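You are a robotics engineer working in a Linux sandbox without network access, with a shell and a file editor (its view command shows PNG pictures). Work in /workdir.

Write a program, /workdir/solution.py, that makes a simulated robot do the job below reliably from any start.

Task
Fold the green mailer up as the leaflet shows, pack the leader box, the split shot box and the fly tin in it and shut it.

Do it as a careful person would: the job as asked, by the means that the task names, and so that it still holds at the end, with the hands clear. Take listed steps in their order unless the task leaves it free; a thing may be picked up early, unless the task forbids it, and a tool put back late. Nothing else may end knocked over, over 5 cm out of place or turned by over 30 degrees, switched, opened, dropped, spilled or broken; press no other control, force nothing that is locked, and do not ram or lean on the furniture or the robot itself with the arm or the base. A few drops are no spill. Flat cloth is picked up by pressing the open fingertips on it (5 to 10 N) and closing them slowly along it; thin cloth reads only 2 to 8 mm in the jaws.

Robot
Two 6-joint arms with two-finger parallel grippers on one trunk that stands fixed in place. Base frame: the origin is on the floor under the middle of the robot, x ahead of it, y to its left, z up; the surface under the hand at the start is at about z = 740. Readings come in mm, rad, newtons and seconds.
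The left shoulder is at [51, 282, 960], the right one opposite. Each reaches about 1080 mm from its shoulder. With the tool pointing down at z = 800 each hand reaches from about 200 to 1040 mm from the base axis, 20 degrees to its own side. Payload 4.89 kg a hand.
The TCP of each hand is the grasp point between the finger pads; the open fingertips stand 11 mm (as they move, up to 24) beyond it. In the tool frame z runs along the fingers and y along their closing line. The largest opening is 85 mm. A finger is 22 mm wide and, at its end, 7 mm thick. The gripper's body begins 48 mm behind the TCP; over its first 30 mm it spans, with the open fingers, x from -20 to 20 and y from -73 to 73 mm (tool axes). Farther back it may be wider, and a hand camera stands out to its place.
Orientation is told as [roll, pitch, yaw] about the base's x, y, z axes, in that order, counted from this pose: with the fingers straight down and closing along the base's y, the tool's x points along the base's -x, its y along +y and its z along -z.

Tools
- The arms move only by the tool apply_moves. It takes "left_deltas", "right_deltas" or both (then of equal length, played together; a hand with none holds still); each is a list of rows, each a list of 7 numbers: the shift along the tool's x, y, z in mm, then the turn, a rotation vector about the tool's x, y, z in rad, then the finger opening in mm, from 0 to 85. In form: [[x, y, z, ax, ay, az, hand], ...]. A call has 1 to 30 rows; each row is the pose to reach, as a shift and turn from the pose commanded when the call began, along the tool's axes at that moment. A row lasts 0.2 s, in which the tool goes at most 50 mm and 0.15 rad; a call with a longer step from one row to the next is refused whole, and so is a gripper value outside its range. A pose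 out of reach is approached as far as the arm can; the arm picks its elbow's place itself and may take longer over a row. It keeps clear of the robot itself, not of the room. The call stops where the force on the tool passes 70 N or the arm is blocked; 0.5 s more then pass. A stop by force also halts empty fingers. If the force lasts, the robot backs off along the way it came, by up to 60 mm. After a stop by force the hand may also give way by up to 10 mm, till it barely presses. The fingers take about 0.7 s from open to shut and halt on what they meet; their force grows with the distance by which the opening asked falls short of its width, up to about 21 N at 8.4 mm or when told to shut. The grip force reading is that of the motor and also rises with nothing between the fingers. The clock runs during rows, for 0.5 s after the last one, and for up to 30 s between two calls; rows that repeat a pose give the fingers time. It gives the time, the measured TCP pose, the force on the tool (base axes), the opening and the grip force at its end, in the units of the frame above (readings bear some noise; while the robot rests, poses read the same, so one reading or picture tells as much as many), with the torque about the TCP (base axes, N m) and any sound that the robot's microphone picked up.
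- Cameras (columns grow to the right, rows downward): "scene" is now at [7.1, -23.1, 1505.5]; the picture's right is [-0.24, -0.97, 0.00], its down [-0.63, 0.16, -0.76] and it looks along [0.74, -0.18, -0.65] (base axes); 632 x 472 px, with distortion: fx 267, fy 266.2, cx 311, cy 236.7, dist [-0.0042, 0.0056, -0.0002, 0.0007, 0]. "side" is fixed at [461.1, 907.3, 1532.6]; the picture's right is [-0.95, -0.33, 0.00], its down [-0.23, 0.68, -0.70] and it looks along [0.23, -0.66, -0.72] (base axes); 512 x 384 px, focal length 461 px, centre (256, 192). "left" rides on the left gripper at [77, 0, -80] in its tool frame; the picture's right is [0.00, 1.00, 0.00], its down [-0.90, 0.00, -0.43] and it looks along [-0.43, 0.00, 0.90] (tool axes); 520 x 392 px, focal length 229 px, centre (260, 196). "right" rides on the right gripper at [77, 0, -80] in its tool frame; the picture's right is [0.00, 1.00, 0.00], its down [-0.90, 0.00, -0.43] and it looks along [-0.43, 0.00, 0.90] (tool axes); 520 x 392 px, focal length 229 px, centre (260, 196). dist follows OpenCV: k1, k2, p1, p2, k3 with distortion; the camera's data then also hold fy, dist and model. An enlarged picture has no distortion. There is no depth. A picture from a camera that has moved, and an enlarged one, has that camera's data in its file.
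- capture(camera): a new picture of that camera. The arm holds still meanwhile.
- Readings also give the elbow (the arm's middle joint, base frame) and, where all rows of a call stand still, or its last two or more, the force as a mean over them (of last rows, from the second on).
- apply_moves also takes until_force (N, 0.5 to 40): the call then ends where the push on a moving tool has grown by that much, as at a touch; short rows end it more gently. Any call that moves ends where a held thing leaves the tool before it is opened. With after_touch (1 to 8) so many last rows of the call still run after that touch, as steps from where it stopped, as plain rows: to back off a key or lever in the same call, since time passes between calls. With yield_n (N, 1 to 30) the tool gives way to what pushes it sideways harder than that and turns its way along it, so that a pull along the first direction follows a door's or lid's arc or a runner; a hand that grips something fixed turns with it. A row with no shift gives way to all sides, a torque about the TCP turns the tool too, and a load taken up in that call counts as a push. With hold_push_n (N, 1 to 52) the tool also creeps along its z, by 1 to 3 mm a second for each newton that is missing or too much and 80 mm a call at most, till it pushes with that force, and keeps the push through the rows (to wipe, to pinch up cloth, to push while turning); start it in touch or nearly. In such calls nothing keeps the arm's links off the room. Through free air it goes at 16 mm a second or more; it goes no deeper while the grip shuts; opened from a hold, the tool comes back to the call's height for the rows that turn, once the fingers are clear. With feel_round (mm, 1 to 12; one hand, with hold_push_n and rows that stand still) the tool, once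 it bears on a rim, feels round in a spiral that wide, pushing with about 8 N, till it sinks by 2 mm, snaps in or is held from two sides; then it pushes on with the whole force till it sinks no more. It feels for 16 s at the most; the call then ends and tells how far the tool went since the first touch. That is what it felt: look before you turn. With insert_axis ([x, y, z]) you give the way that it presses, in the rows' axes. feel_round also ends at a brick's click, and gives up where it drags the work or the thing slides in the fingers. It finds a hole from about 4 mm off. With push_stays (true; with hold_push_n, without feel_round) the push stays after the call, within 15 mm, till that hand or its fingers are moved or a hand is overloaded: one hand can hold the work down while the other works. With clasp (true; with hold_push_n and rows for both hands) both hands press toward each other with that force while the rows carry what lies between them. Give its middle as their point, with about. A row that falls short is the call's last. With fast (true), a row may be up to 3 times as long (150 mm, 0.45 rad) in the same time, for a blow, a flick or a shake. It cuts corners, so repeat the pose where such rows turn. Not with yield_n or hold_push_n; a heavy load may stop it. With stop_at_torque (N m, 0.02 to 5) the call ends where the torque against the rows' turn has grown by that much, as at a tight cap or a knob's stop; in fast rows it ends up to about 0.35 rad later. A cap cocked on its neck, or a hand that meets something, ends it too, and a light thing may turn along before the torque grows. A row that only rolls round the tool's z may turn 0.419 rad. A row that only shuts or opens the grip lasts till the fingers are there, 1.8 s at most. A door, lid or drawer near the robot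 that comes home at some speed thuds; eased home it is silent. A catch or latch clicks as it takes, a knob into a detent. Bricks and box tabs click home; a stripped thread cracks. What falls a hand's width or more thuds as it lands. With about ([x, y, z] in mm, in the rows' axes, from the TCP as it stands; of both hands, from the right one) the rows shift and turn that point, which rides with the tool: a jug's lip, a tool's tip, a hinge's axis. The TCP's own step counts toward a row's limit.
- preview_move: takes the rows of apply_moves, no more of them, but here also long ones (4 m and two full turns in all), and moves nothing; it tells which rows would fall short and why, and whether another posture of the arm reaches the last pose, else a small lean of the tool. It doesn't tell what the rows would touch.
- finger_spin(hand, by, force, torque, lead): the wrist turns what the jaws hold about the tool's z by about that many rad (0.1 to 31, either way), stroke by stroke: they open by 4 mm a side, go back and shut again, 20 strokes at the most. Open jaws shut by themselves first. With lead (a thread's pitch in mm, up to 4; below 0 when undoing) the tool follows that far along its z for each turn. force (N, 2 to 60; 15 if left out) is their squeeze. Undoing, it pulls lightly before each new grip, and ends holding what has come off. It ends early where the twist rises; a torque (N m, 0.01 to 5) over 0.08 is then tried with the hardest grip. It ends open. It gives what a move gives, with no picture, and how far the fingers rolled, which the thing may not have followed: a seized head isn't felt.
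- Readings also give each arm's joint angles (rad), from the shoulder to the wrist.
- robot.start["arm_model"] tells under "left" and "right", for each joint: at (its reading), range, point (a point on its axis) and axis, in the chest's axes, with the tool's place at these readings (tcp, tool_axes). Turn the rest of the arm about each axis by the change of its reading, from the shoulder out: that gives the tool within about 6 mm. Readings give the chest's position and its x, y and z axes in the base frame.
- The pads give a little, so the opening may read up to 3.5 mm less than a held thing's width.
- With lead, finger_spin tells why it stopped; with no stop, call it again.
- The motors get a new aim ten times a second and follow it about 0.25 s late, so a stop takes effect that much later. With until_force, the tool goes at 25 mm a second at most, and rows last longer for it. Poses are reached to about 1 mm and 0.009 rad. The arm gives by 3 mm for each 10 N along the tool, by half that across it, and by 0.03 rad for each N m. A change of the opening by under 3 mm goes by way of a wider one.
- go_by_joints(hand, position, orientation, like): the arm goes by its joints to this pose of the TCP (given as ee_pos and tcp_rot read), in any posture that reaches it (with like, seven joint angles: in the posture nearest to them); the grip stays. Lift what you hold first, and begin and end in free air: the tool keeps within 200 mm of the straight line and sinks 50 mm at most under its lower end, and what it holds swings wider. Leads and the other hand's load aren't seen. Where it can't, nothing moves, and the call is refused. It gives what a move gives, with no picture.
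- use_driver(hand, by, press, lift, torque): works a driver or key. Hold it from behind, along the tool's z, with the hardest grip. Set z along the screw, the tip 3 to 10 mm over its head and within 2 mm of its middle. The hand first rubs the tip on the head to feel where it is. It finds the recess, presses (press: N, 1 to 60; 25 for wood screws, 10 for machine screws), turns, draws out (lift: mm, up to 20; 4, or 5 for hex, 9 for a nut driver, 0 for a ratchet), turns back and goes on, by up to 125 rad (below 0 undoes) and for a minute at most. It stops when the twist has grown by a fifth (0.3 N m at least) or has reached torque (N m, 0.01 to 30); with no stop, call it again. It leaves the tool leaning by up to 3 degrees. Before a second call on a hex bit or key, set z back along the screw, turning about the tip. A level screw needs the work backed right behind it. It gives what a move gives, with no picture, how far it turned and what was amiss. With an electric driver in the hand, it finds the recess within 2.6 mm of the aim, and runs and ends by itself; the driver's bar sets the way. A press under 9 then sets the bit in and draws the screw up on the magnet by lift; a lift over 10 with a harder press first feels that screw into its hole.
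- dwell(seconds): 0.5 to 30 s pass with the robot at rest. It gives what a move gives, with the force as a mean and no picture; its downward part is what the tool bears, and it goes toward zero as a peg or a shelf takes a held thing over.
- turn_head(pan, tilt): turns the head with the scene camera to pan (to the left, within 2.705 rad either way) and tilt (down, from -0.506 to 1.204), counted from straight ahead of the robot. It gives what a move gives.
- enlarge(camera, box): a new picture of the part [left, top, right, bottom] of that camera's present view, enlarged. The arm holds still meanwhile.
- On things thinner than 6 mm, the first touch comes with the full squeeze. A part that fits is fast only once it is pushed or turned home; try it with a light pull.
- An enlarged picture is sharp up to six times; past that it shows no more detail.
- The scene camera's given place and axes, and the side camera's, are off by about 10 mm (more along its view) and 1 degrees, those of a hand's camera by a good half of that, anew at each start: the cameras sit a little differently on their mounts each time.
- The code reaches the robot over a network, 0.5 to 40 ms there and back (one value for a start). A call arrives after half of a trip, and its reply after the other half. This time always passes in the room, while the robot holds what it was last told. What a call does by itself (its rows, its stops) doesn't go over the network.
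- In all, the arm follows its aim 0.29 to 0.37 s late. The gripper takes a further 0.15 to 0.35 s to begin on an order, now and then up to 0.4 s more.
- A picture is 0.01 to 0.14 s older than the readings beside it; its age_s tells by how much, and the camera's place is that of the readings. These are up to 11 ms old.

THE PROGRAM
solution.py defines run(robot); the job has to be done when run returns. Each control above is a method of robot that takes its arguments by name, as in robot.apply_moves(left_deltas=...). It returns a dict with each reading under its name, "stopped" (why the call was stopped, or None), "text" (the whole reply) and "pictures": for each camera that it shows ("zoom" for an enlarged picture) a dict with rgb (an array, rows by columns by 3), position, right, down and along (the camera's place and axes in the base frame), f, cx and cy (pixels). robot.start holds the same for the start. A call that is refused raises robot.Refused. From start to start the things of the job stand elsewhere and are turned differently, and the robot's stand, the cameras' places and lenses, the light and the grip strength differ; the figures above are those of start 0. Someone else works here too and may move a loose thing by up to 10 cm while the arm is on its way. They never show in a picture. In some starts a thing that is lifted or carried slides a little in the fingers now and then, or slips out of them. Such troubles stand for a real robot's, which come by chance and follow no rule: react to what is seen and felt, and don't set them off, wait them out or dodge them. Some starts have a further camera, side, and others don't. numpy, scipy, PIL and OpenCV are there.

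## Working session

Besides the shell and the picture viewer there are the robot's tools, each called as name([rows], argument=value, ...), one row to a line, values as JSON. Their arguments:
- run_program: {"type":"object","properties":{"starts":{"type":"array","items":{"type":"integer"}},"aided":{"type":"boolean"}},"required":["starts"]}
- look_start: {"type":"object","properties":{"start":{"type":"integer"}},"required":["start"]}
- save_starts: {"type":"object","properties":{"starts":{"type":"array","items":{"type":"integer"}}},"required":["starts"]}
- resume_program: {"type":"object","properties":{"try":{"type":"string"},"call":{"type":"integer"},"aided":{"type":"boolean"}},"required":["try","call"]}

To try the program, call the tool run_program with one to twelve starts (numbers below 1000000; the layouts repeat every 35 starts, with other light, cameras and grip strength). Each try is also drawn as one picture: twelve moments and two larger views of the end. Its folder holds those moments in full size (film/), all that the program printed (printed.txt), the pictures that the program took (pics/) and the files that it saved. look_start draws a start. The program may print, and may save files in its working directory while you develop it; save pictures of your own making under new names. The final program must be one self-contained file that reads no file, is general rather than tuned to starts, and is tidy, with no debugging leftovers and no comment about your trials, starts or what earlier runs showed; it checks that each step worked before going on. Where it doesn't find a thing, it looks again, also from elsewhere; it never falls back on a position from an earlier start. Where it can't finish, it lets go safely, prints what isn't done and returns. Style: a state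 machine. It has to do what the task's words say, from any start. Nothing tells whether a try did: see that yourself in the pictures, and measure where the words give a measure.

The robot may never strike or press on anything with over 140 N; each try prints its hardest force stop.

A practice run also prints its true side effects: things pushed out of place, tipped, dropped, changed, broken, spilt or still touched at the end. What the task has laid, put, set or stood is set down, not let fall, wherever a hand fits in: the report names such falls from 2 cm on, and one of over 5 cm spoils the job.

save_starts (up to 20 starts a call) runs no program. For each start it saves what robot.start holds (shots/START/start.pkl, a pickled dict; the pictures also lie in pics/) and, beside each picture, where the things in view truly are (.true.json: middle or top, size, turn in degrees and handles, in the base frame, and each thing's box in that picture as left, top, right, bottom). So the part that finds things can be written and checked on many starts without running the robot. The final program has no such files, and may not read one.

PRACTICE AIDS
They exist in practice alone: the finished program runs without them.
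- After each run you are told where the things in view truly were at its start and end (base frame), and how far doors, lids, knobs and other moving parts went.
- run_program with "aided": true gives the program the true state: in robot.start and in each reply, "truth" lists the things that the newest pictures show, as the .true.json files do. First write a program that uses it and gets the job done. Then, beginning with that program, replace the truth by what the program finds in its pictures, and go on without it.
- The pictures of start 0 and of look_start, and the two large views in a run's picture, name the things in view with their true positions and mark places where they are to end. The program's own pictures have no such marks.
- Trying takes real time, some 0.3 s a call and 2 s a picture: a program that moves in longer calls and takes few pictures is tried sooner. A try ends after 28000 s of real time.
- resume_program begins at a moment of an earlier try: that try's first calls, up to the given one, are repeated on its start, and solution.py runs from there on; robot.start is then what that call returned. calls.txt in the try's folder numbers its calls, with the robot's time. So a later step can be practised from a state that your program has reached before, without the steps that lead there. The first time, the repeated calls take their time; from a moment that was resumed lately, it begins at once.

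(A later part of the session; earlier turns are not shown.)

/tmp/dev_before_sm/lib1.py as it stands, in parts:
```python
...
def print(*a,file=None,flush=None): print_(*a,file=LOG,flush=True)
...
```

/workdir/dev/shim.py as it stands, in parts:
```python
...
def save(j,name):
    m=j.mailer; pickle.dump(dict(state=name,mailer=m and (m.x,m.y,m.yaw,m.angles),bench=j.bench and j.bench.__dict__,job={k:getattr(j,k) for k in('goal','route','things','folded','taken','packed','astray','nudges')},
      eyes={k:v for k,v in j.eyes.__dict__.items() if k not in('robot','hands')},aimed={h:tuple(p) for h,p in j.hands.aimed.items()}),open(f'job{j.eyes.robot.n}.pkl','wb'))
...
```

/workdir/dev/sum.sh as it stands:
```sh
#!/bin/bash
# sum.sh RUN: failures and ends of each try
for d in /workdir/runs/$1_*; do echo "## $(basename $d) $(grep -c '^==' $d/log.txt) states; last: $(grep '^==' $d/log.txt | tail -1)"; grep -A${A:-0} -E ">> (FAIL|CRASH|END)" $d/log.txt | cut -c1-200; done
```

run_program(starts=[109,120,128,129,130,131,132,133,134,136,138,139], aided=true)

```text
start 109: the program ran to its end; ended at 901 s after 391 calls; force stops 0; side effects: none; picture: runs/052_start109/film.png
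truly, at the start (base frame, mm): green mailer middle [675.0, 159.0, 741.0], turned -160.0 degrees; leader box middle [682.0, -210.0, 748.0], turned 10.0 degrees; green mailer inside top [676.0, 156.0, 743.0], turned -160.0 degrees; split shot box middle [580.0, -143.0, 748.0], turned -114.0 degrees; fly tin middle [709.0, 431.0, 749.0], turned 128.0 degrees; green mailer front wall middle [647.0, 237.0, 741.0], turned to 0.0 degrees (shut 90.0, open 0.0); green mailer left front ear middle [758.0, 276.0, 741.0], turned to -0.0 degrees (shut 90.0, open 0.0); green mailer right lid wing middle [627.0, -32.0, 741.0], turned to 0.0 degrees (shut 90.0, open 0.0); green mailer right front ear middle [537.0, 197.0, 741.0], turned to -0.0 degrees (shut 90.0, open 0.0); green mailer tuck flap middle [756.0, -69.0, 741.0], turned to -0.0 degrees (shut 90.0, open 0.0); green mailer left outer wall middle [797.0, 203.0, 741.0], turned to -0.0 degrees (shut 90.0, open 0.0); green mailer left wall top middle [830.0, 215.0, 741.0], turned to -0.0 degrees (shut 90.0, open 0.0); green mailer right outer wall middle [552.0, 116.0, 741.0], turned to -0.0 degrees (shut 90.0, open 0.0); green mailer lid middle [730.0, 4.0, 741.0], turned to -0.0 degrees (shut 90.0, open 0.0); green mailer left inner wall middle [862.0, 226.0, 741.0], turned to -0.0 degrees (shut 90.0, open 0.0); green mailer right back ear middle [592.0, 43.0, 741.0], turned to 0.0 degrees (shut 90.0, open 0.0)
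truly, at the end (base frame, mm): green mailer middle [652.0, 24.0, 741.0], turned -91.0 degrees; leader box middle [655.0, -26.0, 751.0], turned 0.0 degrees; green mailer inside top [656.0, 24.0, 743.0], turned -91.0 degrees; split shot box middle [643.0, 24.0, 751.0], turned -180.0 degrees; fly tin middle [674.0, 73.0, 752.0], turned 109.0 degrees
truly, parts that move: green mailer front wall turns from 90 (shut) to 0 (open) degrees: 0 at the start, 0 to 145.2 on the way, 85.1 at the end; green mailer left front ear turns from 90 (shut) to 0 (open) degrees: -0 at the start, -24.3 to 154.3 on the way, 89.4 at the end; green mailer right lid wing turns from 90 (shut) to 0 (open) degrees: 0 at the start, 0 to 162.2 on the way, 95.8 at the end; green mailer right front ear turns from 90 (shut) to 0 (open) degrees: -0 at the start, -24.3 to 151.8 on the way, 89.4 at the end; green mailer tuck flap turns from 90 (shut) to 0 (open) degrees: -0 at the start, -0.5 to 113.9 on the way, 88.1 at the end; green mailer left outer wall turns from 90 (shut) to 0 (open) degrees: -0 at the start, -0.1 to 91.5 on the way, 89.6 at the end; green mailer left wall top turns from 90 (shut) to 0 (open) degrees: -0 at the start, -1.2 to 93.2 on the way, 90.6 at the end; green mailer right outer wall turns from 90 (shut) to 0 (open) degrees: -0 at the start, -0.1 to 90.4 on the way, 89.6 at the end
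The mailer is folded, packed and shut.

start 120: the program ran to its end; ended at 870 s after 378 calls; force stops 0; side effects: none; picture: runs/052_start120/film.png
truly, at the start (base frame, mm): green mailer middle [666.0, -58.0, 741.0], turned -102.0 degrees; leader box middle [815.0, -301.0, 748.0], turned 52.0 degrees; green mailer inside top [670.0, -59.0, 743.0], turned -102.0 degrees; split shot box middle [925.0, -334.0, 748.0], turned -27.0 degrees; fly tin middle [710.0, 382.0, 749.0], turned -134.0 degrees; green mailer right inner wall middle [626.0, -253.0, 741.0], turned to -0.0 degrees (shut 90.0, open 0.0); green mailer right wall top middle [633.0, -220.0, 741.0], turned to -0.0 degrees (shut 90.0, open 0.0); green mailer right outer wall middle [640.0, -186.0, 741.0], turned to -0.0 degrees (shut 90.0, open 0.0); green mailer left front ear middle [610.0, 73.0, 741.0], turned to -0.0 degrees (shut 90.0, open 0.0); green mailer right front ear middle [562.0, -157.0, 741.0], turned to -0.0 degrees (shut 90.0, open 0.0); green mailer right back ear middle [722.0, -190.0, 741.0], turned to 0.0 degrees (shut 90.0, open 0.0); green mailer left inner wall middle [706.0, 137.0, 741.0], turned to -0.0 degrees (shut 90.0, open 0.0); green mailer left wall top middle [699.0, 103.0, 741.0], turned to -0.0 degrees (shut 90.0, open 0.0); green mailer left outer wall middle [692.0, 69.0, 741.0], turned to -0.0 degrees (shut 90.0, open 0.0); green mailer front wall middle [585.0, -42.0, 741.0], turned to 0.0 degrees (shut 90.0, open 0.0); green mailer right lid wing middle [805.0, -199.0, 741.0], turned to 0.0 degrees (shut 90.0, open 0.0)
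truly, at the end (base frame, mm): green mailer middle [702.0, 5.0, 741.0], turned -90.0 degrees; leader box middle [706.0, -43.0, 751.0], turned 0.0 degrees; green mailer inside top [706.0, 5.0, 743.0], turned -90.0 degrees; split shot box middle [693.0, 6.0, 751.0], turned -1.0 degrees; fly tin middle [723.0, 56.0, 752.0], turned -156.0 degrees
truly, parts that move: green mailer right inner wall turns from 90 (shut) to 0 (open) degrees: -0 at the start, -0.1 to 109.7 on the way, 88 at the end; green mailer right wall top turns from 90 (shut) to 0 (open) degrees: -0 at the start, -2.9 to 98.2 on the way, 91.4 at the end; green mailer right outer wall turns from 90 (shut) to 0 (open) degrees: -0 at the start, -0.1 to 90.4 on the way, 89.6 at the end; green mailer left front ear turns from 90 (shut) to 0 (open) degrees: -0 at the start, -24.3 to 153.4 on the way, 89.4 at the end; green mailer right front ear turns from 90 (shut) to 0 (open) degrees: -0 at the start, -24.3 to 152.3 on the way, 89.7 at the end; green mailer right back ear turns from 90 (shut) to 0 (open) degrees: 0 at the start, -24.9 to 148.7 on the way, 89.5 at the end; green mailer left inner wall turns from 90 (shut) to 0 (open) degrees: -0 at the start, -0.2 to 109.8 on the way, 90.5 at the end; green mailer left wall top turns from 90 (shut) to 0 (open) degrees: -0 at the start, -2.7 to 94 on the way, 88.9 at the end
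The mailer is folded, packed and shut.

start 128: the program ran to its end; ended at 865 s after 383 calls; force stops 1, the hardest at 70 N; side effects: none; picture: runs/052_start128/film.png
truly, at the start (base frame, mm): green mailer middle [631.0, 25.0, 741.0], turned -18.0 degrees; leader box middle [725.0, -244.0, 748.0], turned 116.0 degrees; green mailer inside top [632.0, 28.0, 743.0], turned -18.0 degrees; split shot box middle [831.0, -344.0, 748.0], turned -173.0 degrees; fly tin middle [616.0, 413.0, 749.0], turned -51.0 degrees; green mailer tuck flap middle [707.0, 254.0, 741.0], turned to -0.0 degrees (shut 90.0, open 0.0); green mailer left lid wing middle [578.0, 215.0, 741.0], turned to 0.0 degrees (shut 90.0, open 0.0); green mailer lid middle [683.0, 181.0, 741.0], turned to -0.0 degrees (shut 90.0, open 0.0); green mailer back wall middle [657.0, 103.0, 741.0], turned to -0.0 degrees (shut 90.0, open 0.0); green mailer left back ear middle [545.0, 139.0, 741.0], turned to 0.0 degrees (shut 90.0, open 0.0); green mailer right lid wing middle [787.0, 146.0, 741.0], turned to 0.0 degrees (shut 90.0, open 0.0); green mailer right front ear middle [716.0, -90.0, 741.0], turned to -0.0 degrees (shut 90.0, open 0.0); green mailer front wall middle [604.0, -54.0, 741.0], turned to 0.0 degrees (shut 90.0, open 0.0); green mailer right back ear middle [768.0, 65.0, 741.0], turned to 0.0 degrees (shut 90.0, open 0.0); green mailer left outer wall middle [507.0, 66.0, 741.0], turned to -0.0 degrees (shut 90.0, open 0.0); green mailer left wall top middle [474.0, 77.0, 741.0], turned to -0.0 degrees (shut 90.0, open 0.0)
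truly, at the end (base frame, mm): green mailer middle [651.0, 34.0, 741.0], turned -91.0 degrees; leader box middle [654.0, -14.0, 751.0], turned 179.0 degrees; green mailer inside top [655.0, 34.0, 743.0], turned -91.0 degrees; split shot box middle [643.0, 35.0, 751.0], turned 179.0 degrees; fly tin middle [670.0, 84.0, 752.0], turned -72.0 degrees
truly, parts that move: green mailer tuck flap turns from 90 (shut) to 0 (open) degrees: -0 at the start, -0.7 to 116.2 on the way, 88.1 at the end; green mailer left lid wing turns from 90 (shut) to 0 (open) degrees: 0 at the start, -1.2 to 164.8 on the way, 96.5 at the end; green mailer lid turns from 90 (shut) to 0 (open) degrees: -0 at the start, -3.5 to 91.4 on the way, 91.4 at the end; green mailer back wall turns from 90 (shut) to 0 (open) degrees: -0 at the start, -0 to 147.4 on the way, 91.2 at the end; green mailer left back ear turns from 90 (shut) to 0 (open) degrees: 0 at the start, -12.6 to 150.9 on the way, 89.4 at the end; green mailer right lid wing turns from 90 (shut) to 0 (open) degrees: 0 at the start, 0 to 160.1 on the way, 94.3 at the end; green mailer right front ear turns from 90 (shut) to 0 (open) degrees: -0 at the start, -25.3 to 150.9 on the way, 89.4 at the end; green mailer front wall turns from 90 (shut) to 0 (open) degrees: 0 at the start, 0 to 145.6 on the way, 84.6 at the end
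Could not slide the blank into place: a hand was held up on its way.
The mailer is folded, packed and shut.

start 129: the program ran to its end; ended at 841 s after 372 calls; force stops 0; side effects: none; picture: runs/052_start129/film.png
truly, at the start (base frame, mm): green mailer middle [544.0, 1.0, 741.0], turned -82.0 degrees; leader box middle [688.0, -179.0, 748.0], turned 113.0 degrees; green mailer inside top [548.0, 1.0, 743.0], turned -82.0 degrees; split shot box middle [504.0, -317.0, 748.0], turned 64.0 degrees; fly tin middle [630.0, 387.0, 749.0], turned -95.0 degrees; green mailer left inner wall middle [517.0, 198.0, 741.0], turned to -0.0 degrees (shut 90.0, open 0.0); green mailer left wall top middle [522.0, 164.0, 741.0], turned to -0.0 degrees (shut 90.0, open 0.0); green mailer left back ear middle [609.0, 128.0, 741.0], turned to 0.0 degrees (shut 90.0, open 0.0); green mailer left outer wall middle [526.0, 129.0, 741.0], turned to -0.0 degrees (shut 90.0, open 0.0); green mailer right inner wall middle [572.0, -196.0, 741.0], turned to -0.0 degrees (shut 90.0, open 0.0); green mailer left lid wing middle [692.0, 132.0, 741.0], turned to 0.0 degrees (shut 90.0, open 0.0); green mailer right wall top middle [567.0, -163.0, 741.0], turned to -0.0 degrees (shut 90.0, open 0.0); green mailer left front ear middle [447.0, 106.0, 741.0], turned to -0.0 degrees (shut 90.0, open 0.0); green mailer right back ear middle [641.0, -105.0, 741.0], turned to 0.0 degrees (shut 90.0, open 0.0); green mailer right outer wall middle [562.0, -128.0, 741.0], turned to -0.0 degrees (shut 90.0, open 0.0); green mailer back wall middle [627.0, 12.0, 741.0], turned to -0.0 degrees (shut 90.0, open 0.0)
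truly, at the end (base frame, mm): green mailer middle [583.0, 26.0, 741.0], turned -84.0 degrees; leader box middle [592.0, -22.0, 751.0], turned -174.0 degrees; green mailer inside top [587.0, 26.0, 743.0], turned -84.0 degrees; split shot box middle [576.0, 27.0, 751.0], turned 6.0 degrees; fly tin middle [597.0, 78.0, 752.0], turned -111.0 degrees; green mailer left wall top middle [573.0, 121.0, 805.0], turned to 90.3 degrees (shut 90.0, open 0.0)
truly, parts that move: green mailer left inner wall turns from 90 (shut) to 0 (open) degrees: -0 at the start, -0.2 to 109.1 on the way, 89.1 at the end; green mailer left wall top turns from 90 (shut) to 0 (open) degrees: -0 at the start, -3.4 to 92.7 on the way, 90.3 at the end; green mailer left back ear turns from 90 (shut) to 0 (open) degrees: 0 at the start, -9.8 to 149.4 on the way, 89.5 at the end; green mailer left outer wall turns from 90 (shut) to 0 (open) degrees: -0 at the start, -0 to 91.5 on the way, 89.6 at the end; green mailer right inner wall turns from 90 (shut) to 0 (open) degrees: -0 at the start, -0.2 to 107.5 on the way, 86.7 at the end; green mailer left lid wing turns from 90 (shut) to 0 (open) degrees: 0 at the start, -1.5 to 160.2 on the way, 93.8 at the end; green mailer right wall top turns from 90 (shut) to 0 (open) degrees: -0 at the start, -3 to 93.5 on the way, 92.6 at the end; green mailer left front ear turns from 90 (shut) to 0 (open) degrees: -0 at the start, -23.2 to 153.3 on the way, 89.4 at the end
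The mailer is folded, packed and shut.

start 130: the program ran to its end; ended at 938 s after 412 calls; force stops 0; side effects: none; picture: runs/052_start130/film.png
truly, at the start (base frame, mm): green mailer middle [737.0, 76.0, 741.0], turned -151.0 degrees; leader box middle [691.0, -220.0, 748.0], turned 150.0 degrees; green mailer inside top [739.0, 73.0, 743.0], turned -151.0 degrees; split shot box middle [783.0, -254.0, 748.0], turned -81.0 degrees; fly tin middle [677.0, 246.0, 749.0], turned -169.0 degrees; green mailer right front ear middle [594.0, 90.0, 741.0], turned to -0.0 degrees (shut 90.0, open 0.0); green mailer front wall middle [696.0, 148.0, 741.0], turned to 0.0 degrees (shut 90.0, open 0.0); green mailer right outer wall middle [623.0, 12.0, 741.0], turned to -0.0 degrees (shut 90.0, open 0.0); green mailer right wall top middle [593.0, -5.0, 741.0], turned to -0.0 degrees (shut 90.0, open 0.0); green mailer right inner wall middle [563.0, -21.0, 741.0], turned to -0.0 degrees (shut 90.0, open 0.0); green mailer right lid wing middle [721.0, -121.0, 741.0], turned to 0.0 degrees (shut 90.0, open 0.0); green mailer right back ear middle [674.0, -53.0, 741.0], turned to 0.0 degrees (shut 90.0, open 0.0); green mailer left front ear middle [799.0, 205.0, 741.0], turned to -0.0 degrees (shut 90.0, open 0.0); green mailer tuck flap middle [855.0, -135.0, 741.0], turned to -0.0 degrees (shut 90.0, open 0.0); green mailer back wall middle [777.0, 4.0, 741.0], turned to -0.0 degrees (shut 90.0, open 0.0); green mailer lid middle [817.0, -67.0, 741.0], turned to -0.0 degrees (shut 90.0, open 0.0)
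truly, at the end (base frame, mm): green mailer middle [652.0, 23.0, 741.0], turned -86.0 degrees; leader box middle [660.0, -26.0, 751.0], turned -175.0 degrees; green mailer inside top [656.0, 23.0, 743.0], turned -86.0 degrees; split shot box middle [642.0, 23.0, 751.0], turned 5.0 degrees; fly tin middle [668.0, 77.0, 752.0], turned 159.0 degrees
truly, parts that move: green mailer right front ear turns from 90 (shut) to 0 (open) degrees: -0 at the start, -23.8 to 156.1 on the way, 89.7 at the end; green mailer front wall turns from 90 (shut) to 0 (open) degrees: 0 at the start, 0 to 145 on the way, 84.5 at the end; green mailer right outer wall turns from 90 (shut) to 0 (open) degrees: -0 at the start, -0.1 to 91.6 on the way, 89.6 at the end; green mailer right wall top turns from 90 (shut) to 0 (open) degrees: -0 at the start, -2.8 to 93.5 on the way, 92.5 at the end; green mailer right inner wall turns from 90 (shut) to 0 (open) degrees: -0 at the start, -0.1 to 105.8 on the way, 86.9 at the end; green mailer right lid wing turns from 90 (shut) to 0 (open) degrees: 0 at the start, 0 to 161.7 on the way, 95.5 at the end; green mailer right back ear turns from 90 (shut) to 0 (open) degrees: 0 at the start, -22.8 to 150.3 on the way, 89.5 at the end; green mailer left front ear turns from 90 (shut) to 0 (open) degrees: -0 at the start, -23.8 to 152.4 on the way, 89.4 at the end
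The mailer is folded, packed and shut.

start 131: the program ran to its end; ended at 878 s after 388 calls; force stops 0; side effects: none; picture: runs/052_start131/film.png
truly, at the start (base frame, mm): green mailer middle [623.0, 82.0, 741.0], turned -70.0 degrees; leader box middle [591.0, -262.0, 748.0], turned 134.0 degrees; green mailer inside top [627.0, 83.0, 743.0], turned -70.0 degrees; split shot box middle [777.0, -183.0, 748.0], turned 29.0 degrees; fly tin middle [564.0, 366.0, 749.0], turned -126.0 degrees; green mailer right inner wall middle [692.0, -105.0, 741.0], turned to -0.0 degrees (shut 90.0, open 0.0); green mailer right front ear middle [587.0, -57.0, 741.0], turned to -0.0 degrees (shut 90.0, open 0.0); green mailer right wall top middle [680.0, -73.0, 741.0], turned to -0.0 degrees (shut 90.0, open 0.0); green mailer right outer wall middle [668.0, -40.0, 741.0], turned to -0.0 degrees (shut 90.0, open 0.0); green mailer left wall top middle [566.0, 236.0, 741.0], turned to -0.0 degrees (shut 90.0, open 0.0); green mailer left inner wall middle [554.0, 268.0, 741.0], turned to -0.0 degrees (shut 90.0, open 0.0); green mailer left outer wall middle [578.0, 204.0, 741.0], turned to -0.0 degrees (shut 90.0, open 0.0); green mailer left back ear middle [659.0, 220.0, 741.0], turned to 0.0 degrees (shut 90.0, open 0.0); green mailer right back ear middle [740.0, 0.0, 741.0], turned to 0.0 degrees (shut 90.0, open 0.0); green mailer left front ear middle [506.0, 164.0, 741.0], turned to -0.0 degrees (shut 90.0, open 0.0); green mailer front wall middle [545.0, 53.0, 741.0], turned to 0.0 degrees (shut 90.0, open 0.0)
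truly, at the end (base frame, mm): green mailer middle [654.0, 15.0, 741.0], turned -90.0 degrees; leader box middle [660.0, -34.0, 751.0], turned 180.0 degrees; green mailer inside top [658.0, 15.0, 743.0], turned -90.0 degrees; split shot box middle [645.0, 14.0, 751.0], turned -1.0 degrees; fly tin middle [674.0, 65.0, 752.0], turned -147.0 degrees
truly, parts that move: green mailer right inner wall turns from 90 (shut) to 0 (open) degrees: -0 at the start, -0.1 to 107.4 on the way, 86.7 at the end; green mailer right front ear turns from 90 (shut) to 0 (open) degrees: -0 at the start, -23.9 to 151 on the way, 89.7 at the end; green mailer right wall top turns from 90 (shut) to 0 (open) degrees: -0 at the start, -3.3 to 97.9 on the way, 92.7 at the end; green mailer right outer wall turns from 90 (shut) to 0 (open) degrees: -0 at the start, -0.1 to 90.4 on the way, 89.6 at the end; green mailer left wall top turns from 90 (shut) to 0 (open) degrees: -0 at the start, -1.9 to 93.3 on the way, 91.2 at the end; green mailer left inner wall turns from 90 (shut) to 0 (open) degrees: -0 at the start, -0.2 to 106.7 on the way, 88.1 at the end; green mailer left outer wall turns from 90 (shut) to 0 (open) degrees: -0 at the start, -0.1 to 90.9 on the way, 89.6 at the end; green mailer left back ear turns from 90 (shut) to 0 (open) degrees: 0 at the start, -11.6 to 151.8 on the way, 89.4 at the end
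The mailer is folded, packed and shut.

start 132: the program ran to its end; ended at 867 s after 388 calls; force stops 0; side effects: none; picture: runs/052_start132/film.png
truly, at the start (base frame, mm): green mailer middle [610.0, 52.0, 741.0], turned -119.0 degrees; leader box middle [916.0, -261.0, 748.0], turned -6.0 degrees; green mailer inside top [613.0, 50.0, 743.0], turned -119.0 degrees; split shot box middle [605.0, -205.0, 748.0], turned 146.0 degrees; fly tin middle [635.0, 335.0, 749.0], turned 179.0 degrees; green mailer left front ear middle [595.0, 194.0, 741.0], turned to -0.0 degrees (shut 90.0, open 0.0); green mailer left wall top middle [689.0, 196.0, 741.0], turned to -0.0 degrees (shut 90.0, open 0.0); green mailer left outer wall middle [673.0, 166.0, 741.0], turned to -0.0 degrees (shut 90.0, open 0.0); green mailer left inner wall middle [706.0, 226.0, 741.0], turned to -0.0 degrees (shut 90.0, open 0.0); green mailer front wall middle [537.0, 92.0, 741.0], turned to 0.0 degrees (shut 90.0, open 0.0); green mailer left back ear middle [738.0, 115.0, 741.0], turned to 0.0 degrees (shut 90.0, open 0.0); green mailer right lid wing middle [700.0, -124.0, 741.0], turned to 0.0 degrees (shut 90.0, open 0.0); green mailer back wall middle [683.0, 12.0, 741.0], turned to -0.0 degrees (shut 90.0, open 0.0); green mailer right back ear middle [624.0, -90.0, 741.0], turned to 0.0 degrees (shut 90.0, open 0.0); green mailer right inner wall middle [514.0, -122.0, 741.0], turned to -0.0 degrees (shut 90.0, open 0.0); green mailer left lid wing middle [807.0, 69.0, 741.0], turned to 0.0 degrees (shut 90.0, open 0.0)
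truly, at the end (base frame, mm): green mailer middle [650.0, 23.0, 741.0], turned -91.0 degrees; leader box middle [654.0, -27.0, 751.0], turned -1.0 degrees; green mailer inside top [654.0, 23.0, 743.0], turned -91.0 degrees; split shot box middle [641.0, 23.0, 751.0], turned 179.0 degrees; fly tin middle [670.0, 72.0, 752.0], turned 158.0 degrees
truly, parts that move: green mailer left front ear turns from 90 (shut) to 0 (open) degrees: -0 at the start, -23 to 152.8 on the way, 89.4 at the end; green mailer left wall top turns from 90 (shut) to 0 (open) degrees: -0 at the start, -1.3 to 93.3 on the way, 91.1 at the end; green mailer left outer wall turns from 90 (shut) to 0 (open) degrees: -0 at the start, -0 to 91 on the way, 89.6 at the end; green mailer left inner wall turns from 90 (shut) to 0 (open) degrees: -0 at the start, -0.2 to 111 on the way, 88.3 at the end; green mailer front wall turns from 90 (shut) to 0 (open) degrees: 0 at the start, 0 to 144.7 on the way, 84.3 at the end; green mailer left back ear turns from 90 (shut) to 0 (open) degrees: 0 at the start, -11.5 to 152.2 on the way, 89.5 at the end; green mailer right lid wing turns from 90 (shut) to 0 (open) degrees: 0 at the start, 0 to 161.9 on the way, 95.3 at the end; green mailer back wall turns from 90 (shut) to 0 (open) degrees: -0 at the start, -0 to 146.9 on the way, 91.2 at the end
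The mailer is folded, packed and shut.

start 133: the program ran to its end; ended at 847 s after 359 calls; force stops 0; side effects: none; picture: runs/052_start133/film.png
truly, at the start (base frame, mm): green mailer middle [769.0, 71.0, 741.0], turned -170.0 degrees; leader box middle [676.0, -364.0, 748.0], turned -19.0 degrees; green mailer inside top [770.0, 67.0, 743.0], turned -170.0 degrees; split shot box middle [915.0, -307.0, 748.0], turned -163.0 degrees; fly tin middle [700.0, 383.0, 749.0], turned -41.0 degrees; green mailer right front ear middle [639.0, 131.0, 741.0], turned to -0.0 degrees (shut 90.0, open 0.0); green mailer right inner wall middle [573.0, 37.0, 741.0], turned to -0.0 degrees (shut 90.0, open 0.0); green mailer right wall top middle [607.0, 43.0, 741.0], turned to -0.0 degrees (shut 90.0, open 0.0); green mailer right outer wall middle [641.0, 49.0, 741.0], turned to -0.0 degrees (shut 90.0, open 0.0); green mailer right lid wing middle [689.0, -110.0, 741.0], turned to 0.0 degrees (shut 90.0, open 0.0); green mailer front wall middle [755.0, 153.0, 741.0], turned to 0.0 degrees (shut 90.0, open 0.0); green mailer tuck flap middle [811.0, -167.0, 741.0], turned to -0.0 degrees (shut 90.0, open 0.0); green mailer right back ear middle [668.0, -29.0, 741.0], turned to 0.0 degrees (shut 90.0, open 0.0); green mailer lid middle [798.0, -91.0, 741.0], turned to -0.0 degrees (shut 90.0, open 0.0); green mailer back wall middle [784.0, -11.0, 741.0], turned to -0.0 degrees (shut 90.0, open 0.0); green mailer left front ear middle [871.0, 172.0, 741.0], turned to -0.0 degrees (shut 90.0, open 0.0)
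truly, at the end (base frame, mm): green mailer middle [651.0, 11.0, 741.0], turned -88.0 degrees; leader box middle [656.0, -37.0, 751.0], turned 2.0 degrees; green mailer inside top [655.0, 11.0, 743.0], turned -88.0 degrees; split shot box middle [643.0, 11.0, 751.0], turned -179.0 degrees; fly tin middle [669.0, 62.0, 752.0], turned -61.0 degrees
truly, parts that move: green mailer right front ear turns from 90 (shut) to 0 (open) degrees: -0 at the start, -23.3 to 151.3 on the way, 89.4 at the end; green mailer right inner wall turns from 90 (shut) to 0 (open) degrees: -0 at the start, -0.2 to 108.5 on the way, 87.2 at the end; green mailer right wall top turns from 90 (shut) to 0 (open) degrees: -0 at the start, -3.3 to 96 on the way, 92.1 at the end; green mailer right outer wall turns from 90 (shut) to 0 (open) degrees: -0 at the start, -0.1 to 90.5 on the way, 89.6 at the end; green mailer right lid wing turns from 90 (shut) to 0 (open) degrees: 0 at the start, 0 to 159.6 on the way, 94.4 at the end; green mailer front wall turns from 90 (shut) to 0 (open) degrees: 0 at the start, 0 to 144.8 on the way, 84.4 at the end; green mailer tuck flap turns from 90 (shut) to 0 (open) degrees: -0 at the start, -1.1 to 114.1 on the way, 88.1 at the end; green mailer right back ear turns from 90 (shut) to 0 (open) degrees: 0 at the start, -23.9 to 148.9 on the way, 89.5 at the end
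The mailer is folded, packed and shut.

start 134: the program ran to its end; ended at 903 s after 397 calls; force stops 0; side effects: none; picture: runs/052_start134/film.png
truly, at the start (base frame, mm): green mailer middle [740.0, -94.0, 741.0], turned 11.0 degrees; leader box middle [705.0, -423.0, 748.0], turned -18.0 degrees; green mailer inside top [739.0, -90.0, 743.0], turned 11.0 degrees; split shot box middle [567.0, -308.0, 748.0], turned -33.0 degrees; fly tin middle [573.0, 261.0, 749.0], turned -75.0 degrees; green mailer left lid wing middle [600.0, 46.0, 741.0], turned to 0.0 degrees (shut 90.0, open 0.0); green mailer tuck flap middle [692.0, 143.0, 741.0], turned to -0.0 degrees (shut 90.0, open 0.0); green mailer lid middle [708.0, 67.0, 741.0], turned to -0.0 degrees (shut 90.0, open 0.0); green mailer left back ear middle [608.0, -37.0, 741.0], turned to 0.0 degrees (shut 90.0, open 0.0); green mailer left front ear middle [640.0, -197.0, 741.0], turned to -0.0 degrees (shut 90.0, open 0.0); green mailer left inner wall middle [545.0, -133.0, 741.0], turned to -0.0 degrees (shut 90.0, open 0.0); green mailer left wall top middle [578.0, -126.0, 741.0], turned to -0.0 degrees (shut 90.0, open 0.0); green mailer left outer wall middle [612.0, -119.0, 741.0], turned to -0.0 degrees (shut 90.0, open 0.0); green mailer back wall middle [723.0, -13.0, 741.0], turned to -0.0 degrees (shut 90.0, open 0.0); green mailer right lid wing middle [816.0, 88.0, 741.0], turned to 0.0 degrees (shut 90.0, open 0.0); green mailer front wall middle [756.0, -175.0, 741.0], turned to 0.0 degrees (shut 90.0, open 0.0)
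truly, at the end (base frame, mm): green mailer middle [649.0, -33.0, 741.0], turned -90.0 degrees; leader box middle [653.0, -83.0, 751.0], turned 1.0 degrees; green mailer inside top [653.0, -33.0, 743.0], turned -90.0 degrees; split shot box middle [642.0, -33.0, 751.0], turned 1.0 degrees; fly tin middle [668.0, 16.0, 752.0], turned -99.0 degrees; green mailer right wall top middle [650.0, -129.0, 804.0], turned to 93.5 degrees (shut 90.0, open 0.0)
truly, parts that move: green mailer left lid wing turns from 90 (shut) to 0 (open) degrees: 0 at the start, -1.4 to 155.3 on the way, 91.6 at the end; green mailer tuck flap turns from 90 (shut) to 0 (open) degrees: -0 at the start, -0.9 to 111.1 on the way, 88.1 at the end; green mailer lid turns from 90 (shut) to 0 (open) degrees: -0 at the start, -3.4 to 91.4 on the way, 91.3 at the end; green mailer left back ear turns from 90 (shut) to 0 (open) degrees: 0 at the start, -12 to 154.7 on the way, 89.4 at the end; green mailer left front ear turns from 90 (shut) to 0 (open) degrees: -0 at the start, -23.5 to 152.4 on the way, 89.4 at the end; green mailer left inner wall turns from 90 (shut) to 0 (open) degrees: -0 at the start, -0.2 to 105.6 on the way, 88.4 at the end; green mailer left wall top turns from 90 (shut) to 0 (open) degrees: -0 at the start, -1.5 to 94 on the way, 90.9 at the end; green mailer left outer wall turns from 90 (shut) to 0 (open) degrees: -0 at the start, -0.1 to 90.9 on the way, 89.6 at the end
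The mailer is folded, packed and shut.

start 136: the program ran to its end; ended at 853 s after 374 calls; force stops 0; side effects: none; picture: runs/052_start136/film.png
truly, at the start (base frame, mm): green mailer middle [668.0, -9.0, 741.0], turned -121.0 degrees; leader box middle [682.0, -274.0, 748.0], turned -162.0 degrees; green mailer inside top [671.0, -11.0, 743.0], turned -121.0 degrees; split shot box middle [839.0, -326.0, 748.0], turned 90.0 degrees; fly tin middle [711.0, 365.0, 749.0], turned 36.0 degrees; green mailer right lid wing middle [753.0, -187.0, 741.0], turned to 0.0 degrees (shut 90.0, open 0.0); green mailer right back ear middle [678.0, -151.0, 741.0], turned to 0.0 degrees (shut 90.0, open 0.0); green mailer right inner wall middle [566.0, -180.0, 741.0], turned to -0.0 degrees (shut 90.0, open 0.0); green mailer right wall top middle [584.0, -150.0, 741.0], turned to -0.0 degrees (shut 90.0, open 0.0); green mailer right outer wall middle [601.0, -120.0, 741.0], turned to -0.0 degrees (shut 90.0, open 0.0); green mailer left front ear middle [657.0, 134.0, 741.0], turned to -0.0 degrees (shut 90.0, open 0.0); green mailer left inner wall middle [769.0, 163.0, 741.0], turned to -0.0 degrees (shut 90.0, open 0.0); green mailer lid middle [809.0, -92.0, 741.0], turned to -0.0 degrees (shut 90.0, open 0.0); green mailer left wall top middle [751.0, 133.0, 741.0], turned to -0.0 degrees (shut 90.0, open 0.0); green mailer tuck flap middle [876.0, -132.0, 741.0], turned to -0.0 degrees (shut 90.0, open 0.0); green mailer back wall middle [739.0, -51.0, 741.0], turned to -0.0 degrees (shut 90.0, open 0.0)
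truly, at the end (base frame, mm): green mailer middle [645.0, 18.0, 741.0], turned -87.0 degrees; leader box middle [650.0, -30.0, 751.0], turned -177.0 degrees; green mailer inside top [649.0, 19.0, 743.0], turned -87.0 degrees; split shot box middle [635.0, 17.0, 751.0], turned -177.0 degrees; fly tin middle [661.0, 70.0, 752.0], turned 19.0 degrees
truly, parts that move: green mailer right lid wing turns from 90 (shut) to 0 (open) degrees: 0 at the start, 0 to 159.5 on the way, 93.7 at the end; green mailer right back ear turns from 90 (shut) to 0 (open) degrees: 0 at the start, -22.9 to 153.7 on the way, 89.5 at the end; green mailer right inner wall turns from 90 (shut) to 0 (open) degrees: -0 at the start, -0.1 to 106.7 on the way, 86.1 at the end; green mailer right wall top turns from 90 (shut) to 0 (open) degrees: -0 at the start, -1.4 to 94.1 on the way, 93.3 at the end; green mailer right outer wall turns from 90 (shut) to 0 (open) degrees: -0 at the start, -0.1 to 91 on the way, 89.6 at the end; green mailer left front ear turns from 90 (shut) to 0 (open) degrees: -0 at the start, -25 to 152.9 on the way, 89.4 at the end; green mailer left inner wall turns from 90 (shut) to 0 (open) degrees: -0 at the start, -0.2 to 107.2 on the way, 89.3 at the end; green mailer lid turns from 90 (shut) to 0 (open) degrees: -0 at the start, -3 to 91.4 on the way, 91.4 at the end
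The mailer is folded, packed and shut.

start 138: the program ran to its end; ended at 862 s after 382 calls; force stops 0; side effects: none; picture: runs/052_start138/film.png
truly, at the start (base frame, mm): green mailer middle [812.0, -54.0, 741.0], turned 37.0 degrees; leader box middle [739.0, -436.0, 748.0], turned 46.0 degrees; green mailer inside top [809.0, -51.0, 743.0], turned 37.0 degrees; split shot box middle [752.0, -327.0, 748.0], turned 67.0 degrees; fly tin middle [663.0, 251.0, 749.0], turned -17.0 degrees; green mailer tuck flap middle [664.0, 138.0, 741.0], turned to -0.0 degrees (shut 90.0, open 0.0); green mailer lid middle [712.0, 76.0, 741.0], turned to -0.0 degrees (shut 90.0, open 0.0); green mailer left lid wing middle [624.0, 9.0, 741.0], turned to 0.0 degrees (shut 90.0, open 0.0); green mailer right lid wing middle [799.0, 143.0, 741.0], turned to 0.0 degrees (shut 90.0, open 0.0); green mailer back wall middle [761.0, 12.0, 741.0], turned to -0.0 degrees (shut 90.0, open 0.0); green mailer left inner wall middle [654.0, -175.0, 741.0], turned to -0.0 degrees (shut 90.0, open 0.0); green mailer left back ear middle [669.0, -61.0, 741.0], turned to 0.0 degrees (shut 90.0, open 0.0); green mailer left wall top middle [681.0, -155.0, 741.0], turned to -0.0 degrees (shut 90.0, open 0.0); green mailer right back ear middle [855.0, 82.0, 741.0], turned to 0.0 degrees (shut 90.0, open 0.0); green mailer left front ear middle [768.0, -190.0, 741.0], turned to -0.0 degrees (shut 90.0, open 0.0); green mailer left outer wall middle [709.0, -133.0, 741.0], turned to -0.0 degrees (shut 90.0, open 0.0)
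truly, at the end (base frame, mm): green mailer middle [707.0, 10.0, 741.0], turned -91.0 degrees; leader box middle [709.0, -39.0, 751.0], turned 0.0 degrees; green mailer inside top [711.0, 10.0, 743.0], turned -91.0 degrees; split shot box middle [698.0, 10.0, 751.0], turned -1.0 degrees; fly tin middle [726.0, 59.0, 752.0], turned -46.0 degrees
truly, parts that move: green mailer tuck flap turns from 90 (shut) to 0 (open) degrees: -0 at the start, -1.3 to 113.3 on the way, 88.1 at the end; green mailer lid turns from 90 (shut) to 0 (open) degrees: -0 at the start, -2.9 to 91.4 on the way, 91.4 at the end; green mailer left lid wing turns from 90 (shut) to 0 (open) degrees: 0 at the start, -1.5 to 158.4 on the way, 93.6 at the end; green mailer right lid wing turns from 90 (shut) to 0 (open) degrees: 0 at the start, 0 to 160.9 on the way, 94.4 at the end; green mailer back wall turns from 90 (shut) to 0 (open) degrees: -0 at the start, -0 to 147.4 on the way, 91.2 at the end; green mailer left inner wall turns from 90 (shut) to 0 (open) degrees: -0 at the start, -0.2 to 110 on the way, 88.8 at the end; green mailer left back ear turns from 90 (shut) to 0 (open) degrees: 0 at the start, -12.4 to 151.6 on the way, 89.4 at the end; green mailer left wall top turns from 90 (shut) to 0 (open) degrees: -0 at the start, -3.3 to 94.4 on the way, 90.5 at the end
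The mailer is folded, packed and shut.

start 139: the program ran to its end; ended at 901 s after 396 calls; force stops 0; side effects: none; picture: runs/052_start139/film.png
truly, at the start (base frame, mm): green mailer middle [676.0, 68.0, 741.0], turned -67.0 degrees; leader box middle [643.0, -300.0, 748.0], turned -21.0 degrees; green mailer inside top [680.0, 70.0, 743.0], turned -67.0 degrees; split shot box middle [773.0, -311.0, 748.0], turned -122.0 degrees; fly tin middle [642.0, 392.0, 749.0], turned 78.0 degrees; green mailer right front ear middle [648.0, -72.0, 741.0], turned to -0.0 degrees (shut 90.0, open 0.0); green mailer left inner wall middle [597.0, 251.0, 741.0], turned to -0.0 degrees (shut 90.0, open 0.0); green mailer left wall top middle [611.0, 220.0, 741.0], turned to -0.0 degrees (shut 90.0, open 0.0); green mailer left outer wall middle [624.0, 188.0, 741.0], turned to -0.0 degrees (shut 90.0, open 0.0); green mailer left front ear middle [555.0, 144.0, 741.0], turned to -0.0 degrees (shut 90.0, open 0.0); green mailer left back ear middle [704.0, 209.0, 741.0], turned to 0.0 degrees (shut 90.0, open 0.0); green mailer right inner wall middle [755.0, -114.0, 741.0], turned to -0.0 degrees (shut 90.0, open 0.0); green mailer right wall top middle [742.0, -83.0, 741.0], turned to -0.0 degrees (shut 90.0, open 0.0); green mailer front wall middle [600.0, 35.0, 741.0], turned to 0.0 degrees (shut 90.0, open 0.0); green mailer right outer wall middle [728.0, -51.0, 741.0], turned to -0.0 degrees (shut 90.0, open 0.0); green mailer left lid wing middle [783.0, 235.0, 741.0], turned to 0.0 degrees (shut 90.0, open 0.0)
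truly, at the end (base frame, mm): green mailer middle [694.0, 24.0, 741.0], turned -91.0 degrees; leader box middle [697.0, -26.0, 751.0], turned 0.0 degrees; green mailer inside top [698.0, 24.0, 743.0], turned -91.0 degrees; split shot box middle [688.0, 22.0, 751.0], turned 180.0 degrees; fly tin middle [715.0, 71.0, 752.0], turned 59.0 degrees
truly, parts that move: green mailer right front ear turns from 90 (shut) to 0 (open) degrees: -0 at the start, -25.9 to 153.8 on the way, 89.6 at the end; green mailer left inner wall turns from 90 (shut) to 0 (open) degrees: -0 at the start, -0.1 to 109.8 on the way, 88.2 at the end; green mailer left wall top turns from 90 (shut) to 0 (open) degrees: -0 at the start, -1.5 to 93.3 on the way, 91.1 at the end; green mailer left outer wall turns from 90 (shut) to 0 (open) degrees: -0 at the start, -0.1 to 91.8 on the way, 89.6 at the end; green mailer left front ear turns from 90 (shut) to 0 (open) degrees: -0 at the start, -25.9 to 157.8 on the way, 89.4 at the end; green mailer left back ear turns from 90 (shut) to 0 (open) degrees: 0 at the start, -12 to 151.6 on the way, 89.4 at the end; green mailer right inner wall turns from 90 (shut) to 0 (open) degrees: -0 at the start, -0.2 to 110.1 on the way, 88.1 at the end; green mailer right wall top turns from 90 (shut) to 0 (open) degrees: -0 at the start, -3.4 to 97.7 on the way, 91.2 at the end
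Could not pack the split shot box: the split shot box is not in the fingers.
The mailer is folded, packed and shut.
```

```bash
cd /workdir; dev/sum.sh 052
```

```text
## 052_start109 31 states; last: == take the hands away call 390
>> END 901.2
## 052_start120 29 states; last: == take the hands away call 377
>> END 869.7
## 052_start128 31 states; last: == take the hands away call 382
>> FAIL slide the blank into place : a hand was held up on its way
--
>> END 865.2
## 052_start129 29 states; last: == take the hands away call 371
>> END 840.8
## 052_start130 33 states; last: == take the hands away call 411
>> END 937.9
## 052_start131 31 states; last: == take the hands away call 387
>> END 877.6
## 052_start132 31 states; last: == take the hands away call 387
>> END 866.7
## 052_start133 27 states; last: == take the hands away call 358
>> END 846.9
## 052_start134 31 states; last: == take the hands away call 396
>> END 902.9
## 052_start136 29 states; last: == take the hands away call 373
>> END 853.0
## 052_start138 31 states; last: == take the hands away call 381
>> END 862.2
## 052_start139 31 states; last: == take the hands away call 395
>> FAIL pack the split shot box : the split shot box is not in the fingers
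--
>> END 901.1
```

```bash
cd /workdir; grep -B14 -A8 ">> FAIL" runs/052_start128/log.txt | cut -c1-220; echo ------; grep -B16 -A40 ">> FAIL" runs/052_start139/log.txt | cut -c1-220; ls my | head -50
```

```text
 13 t25 R(165,-223,31.5)g51 | lea=(720,-246,774,116,0)
 14 t27 R(184,-298,31.0)g51 | lea=(718,-316,774,-180,1)
 15 t28 R(185,-298,27.9)g51 | lea=(719,-316,771,-180,1)
 16 t30 R(185,-297,7.4)g51 | lea=(719,-316,750,180,1)
 17 t31 R(185,-297,6.3)g71 | lea=(720,-315,748,180,0)
 18 t32 R(184,-298,104.9)g71 | 
== survey the table call 18
 21 t36 L(-239,253,410.3)g85 R(-33,-393,409.6)g86 | 
>>  survey [626.  32. -18.] [-6.7  5.1  0.3] l[ -2. -11.   0.] f[-12.   -0.6   0. ] s[ -2.5 -11.8  -1. ] goal [669.  25.] 19
== slide the blank into place call 22
 23 t46 L(-122,225,100.0)g0 R(161,-67,100.9)g0 | 
 24 t47 L(-123,224,11.1)g0 R(161,-71,13.4)g0 | 
 25 t48 L(-123,224,0.1)g0 fL(0,-0,3) R(163,-70,0.1)g0 | 
 26 t51 L(-95,218,0.2)g0 fL(-1,-0,4) R(157,-68,-0.0)g0 | M=(613,35,-31,0) stopped in row 14 (left hand): the force on the tool passed its limit at 70 N (the reading
>> FAIL slide the blank into place : a hand was held up on its way
 27 t56 L(-93,219,238.6)g0 R(157,-67,240.1)g0 | 
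== survey the table call 27
 30 t60 L(-271,195,409.3)g85 R(79,-389,407.1)g85 | 
>>  survey [608.  43. -31.] [-8.   4.2  0.4] l[-2. -9.  0.] f[-12.   -0.6   0. ] s[ -2.5 -11.8  -1. ] goal [669.  25.] 17
== slide the blank into place call 31
 32 t69 L(-122,227,101.0)g0 R(161,-70,100.2)g0 | 
 33 t70 L(-123,224,12.8)g0 R(162,-73,13.8)g0 | 
 34 t71 L(-124,226,-0.0)g0 fL(-3,-3,10) R(162,-72,-0.0)g0 fR(1,-1,4) | 
------
 266 t613 L(-23,8,106.2)g58 | 
== check the packing call 266
 267 t616 L(-180,-70,238.8)g85 R(180,-69,240.2)g85 | 
>>  saw 0.91 [691.  20. -90.] [1.3 1.  0.2]
 271 t619 R(1,71,245.3)g85 | 
 273 t622 R(182,-69,237.5)g85 | 
>>  inside lea[49.  3.] fly[-48.  21.]
== pack the split shot box call 273
 274 t626 R(334,68,103.0)g70 | 
>>  close spl 160 16 [-4.1  1.   0. ]
 276 t630 R(331,84,38.9)g70 | 
>>  close spl 70 5 [0.8 0.5 0. ]
 278 t633 R(335,82,38.9)g70 | 
 279 t635 R(336,83,8.3)g40 | spl=(773,-312,750,-122,0)
 280 t636 R(336,83,31.8)g40 | spl=(773,-312,774,-122,0)
 281 t638 R(275,-7,79.6)g28 | spl=(753,-299,748,-133,0) stopped in row 9 (right hand): HELD
>> FAIL pack the split shot box : the split shot box is not in the fingers
 282 t642 L(-180,-70,240.5)g85 R(266,-30,241.1)g40 | 
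 283 t645 L(-179,-69,240.4)g85 R(183,-69,241.0)g85 | 
>>  saw 0.92 [691.  20. -90.] [1.4 1.  0.3]
== check the packing call 286
 287 t647 L(-179,-70,240.4)g85 R(184,-70,240.6)g85 | 
>>  saw 0.91 [691.  20. -90.] [1.4 1.  0.2]
 291 t650 R(1,65,247.9)g85 | 
 293 t653 R(184,-69,240.5)g85 | 
>>  inside lea[49.  3.] fly[-48.  21.]
== pack the split shot box call 293
 294 t658 L(-318,-209,412.5)g85 R(364,-209,411.4)g85 | 
 296 t663 R(314,53,107.6)g70 | 
>>  close spl 160 15 [-4.2  0.1  1. ]
 298 t667 R(318,65,39.6)g70 | 
>>  close spl 70 4 [0. 0. 1.]
 300 t670 R(322,64,39.7)g70 | 
 301 t672 R(322,64,10.9)g40 | spl=(753,-300,750,-132,0)
 302 t673 R(322,63,33.9)g40 | spl=(752,-300,773,-132,0)
 303 t676 R(251,-39,101.7)g40 | spl=(651,-231,841,180,17)
 304 t678 R(-21,-23,105.6)g40 | spl=(-20,-21,105,180,17)
 305 t680 R(-0,-16,42.8)g40 | spl=(0,-14,42,180,17)
 306 t682 R(-1,-15,21.7)g40 | spl=(-1,-14,21,180,17)
 307 t684 R(-1,-16,20.7)g46 | spl=(2,-14,11,180,0)
 308 t686 R(-24,-23,108.5)g46 | 
== check the packing call 308
 309 t689 L(-177,-69,240.1)g85 R(182,-68,240.8)g85 | 
>>  saw 0.90 [691.  19. -90.] [1.5 1.2 0.3]
 313 t692 R(2,66,246.0)g85 | 
 315 t695 R(184,-68,240.6)g85 | 
>>  inside lea[48.  3.] fly[-49.  21.] spl[  1. -14.][0. 1.]
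== nudge a packed thing call 315
 316 t700 L(-104,-16,73.2)g50 | 
 317 t703 L(-100,-15,64.1)g51 fL(-7,-9,31) | lbe=91
 318 t706 fL(-3,-2,26) R(3,-17,87.8)g0 | spl=(2,-14,11,-180,0)
 319 t711 fL(-1,0,4) R(2,-17,20.8)g0 |  stopped in row 25 (right hand): the force on the tool changed by as much as was asked; the
 320 t712 R(2,-6,20.9)g0 fR(-0,-3,6) | spl=(2,-6,11,-180,0)
 321 t714 R(1,-6,111.1)g0 | 
 322 t716 L(-101,-13,75.6)g50 | lbe=89 lea=(50,2,11,0,0)
 323 t718 L(-141,-33,104.9)g50 | 
== check the packing call 323
a.png
m0.png
m12.png
m24.png
```

View /workdir/runs/052_start139/film.png

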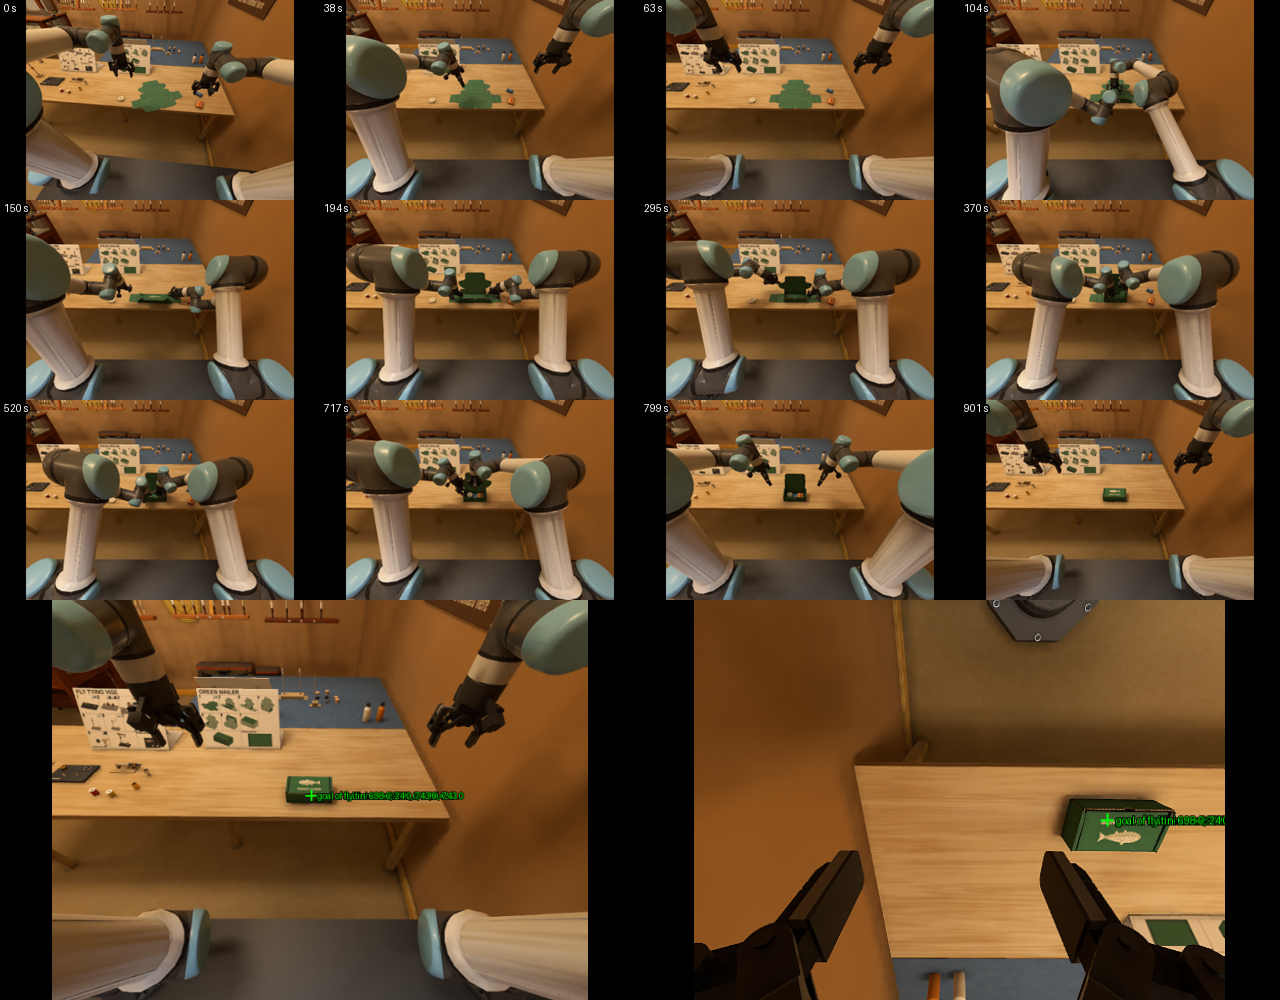

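```bash
cd /workdir; ls runs | head -8; ls runs/001*/pics | head -40; ls runs/002*/pics | head
```

```text
003_start4
004_start4
005_start0
006_start0
007_start0
008_start0
009_start0
010_start0ls: cannot access 'runs/001*/pics': No such file or directory
ls: cannot access 'runs/002*/pics': No such file or directory
```

```bash
cd /workdir; ls runs/003*/pics | head -40; ls runs/004*/pics | head -30; ls pics | head -30; du -sh runs; df -h /workdir | tail -1
```

```text
000_left.json
000_left.png
000_right.json
000_right.png
000_scene.json
000_scene.png
000_side.json
000_side.png
001_zoom.json
001_zoom.png
002_zoom.json
002_zoom.png
003_zoom.json
003_zoom.png
004_zoom.json
004_zoom.png
005_zoom.json
005_zoom.png
006_zoom.json
006_zoom.png
007_zoom.json
007_zoom.png
008_side.json
008_side.png
000_left.json
000_left.png
000_right.json
000_right.png
000_scene.json
000_scene.png
000_side.json
000_side.png
002_left.json
002_left.png
004_left.json
004_left.png
005_zoom.json
005_zoom.png
006_zoom.json
006_zoom.png
007_zoom.json
007_zoom.png
008_zoom.json
008_zoom.png
009_zoom.json
009_zoom.png
010_zoom.json
010_zoom.png
011_zoom.json
011_zoom.png
012_zoom.json
012_zoom.png
013_zoom.json
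013_zoom.png
6.1G	runs
/dev/vda        252G  7.6G   74G  10% /
```

```bash
cd /workdir; python3 -c "
from PIL import Image
import glob
fs=sorted(glob.glob('runs/003*/pics/*zoom.png'))+sorted(glob.glob('runs/004*/pics/*zoom.png'))
W=Image.new('RGB',(1500,1000))
for i,f in enumerate(fs[:20]):
    im=Image.open(f); im.thumbnail((300,250)); W.paste(im,((i%5)*300,(i//5)*250))
W.save('my/a.png'); print(fs)
"
```

```text
['runs/003_start4/pics/001_zoom.png', 'runs/003_start4/pics/002_zoom.png', 'runs/003_start4/pics/003_zoom.png', 'runs/003_start4/pics/004_zoom.png', 'runs/003_start4/pics/005_zoom.png', 'runs/003_start4/pics/006_zoom.png', 'runs/003_start4/pics/007_zoom.png', 'runs/004_start4/pics/005_zoom.png', 'runs/004_start4/pics/006_zoom.png', 'runs/004_start4/pics/007_zoom.png', 'runs/004_start4/pics/008_zoom.png', 'runs/004_start4/pics/009_zoom.png', 'runs/004_start4/pics/010_zoom.png', 'runs/004_start4/pics/011_zoom.png', 'runs/004_start4/pics/012_zoom.png', 'runs/004_start4/pics/013_zoom.png', 'runs/004_start4/pics/017_zoom.png', 'runs/004_start4/pics/018_zoom.png', 'runs/004_start4/pics/019_zoom.png', 'runs/004_start4/pics/020_zoom.png', 'runs/004_start4/pics/021_zoom.png', 'runs/004_start4/pics/022_zoom.png']
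```

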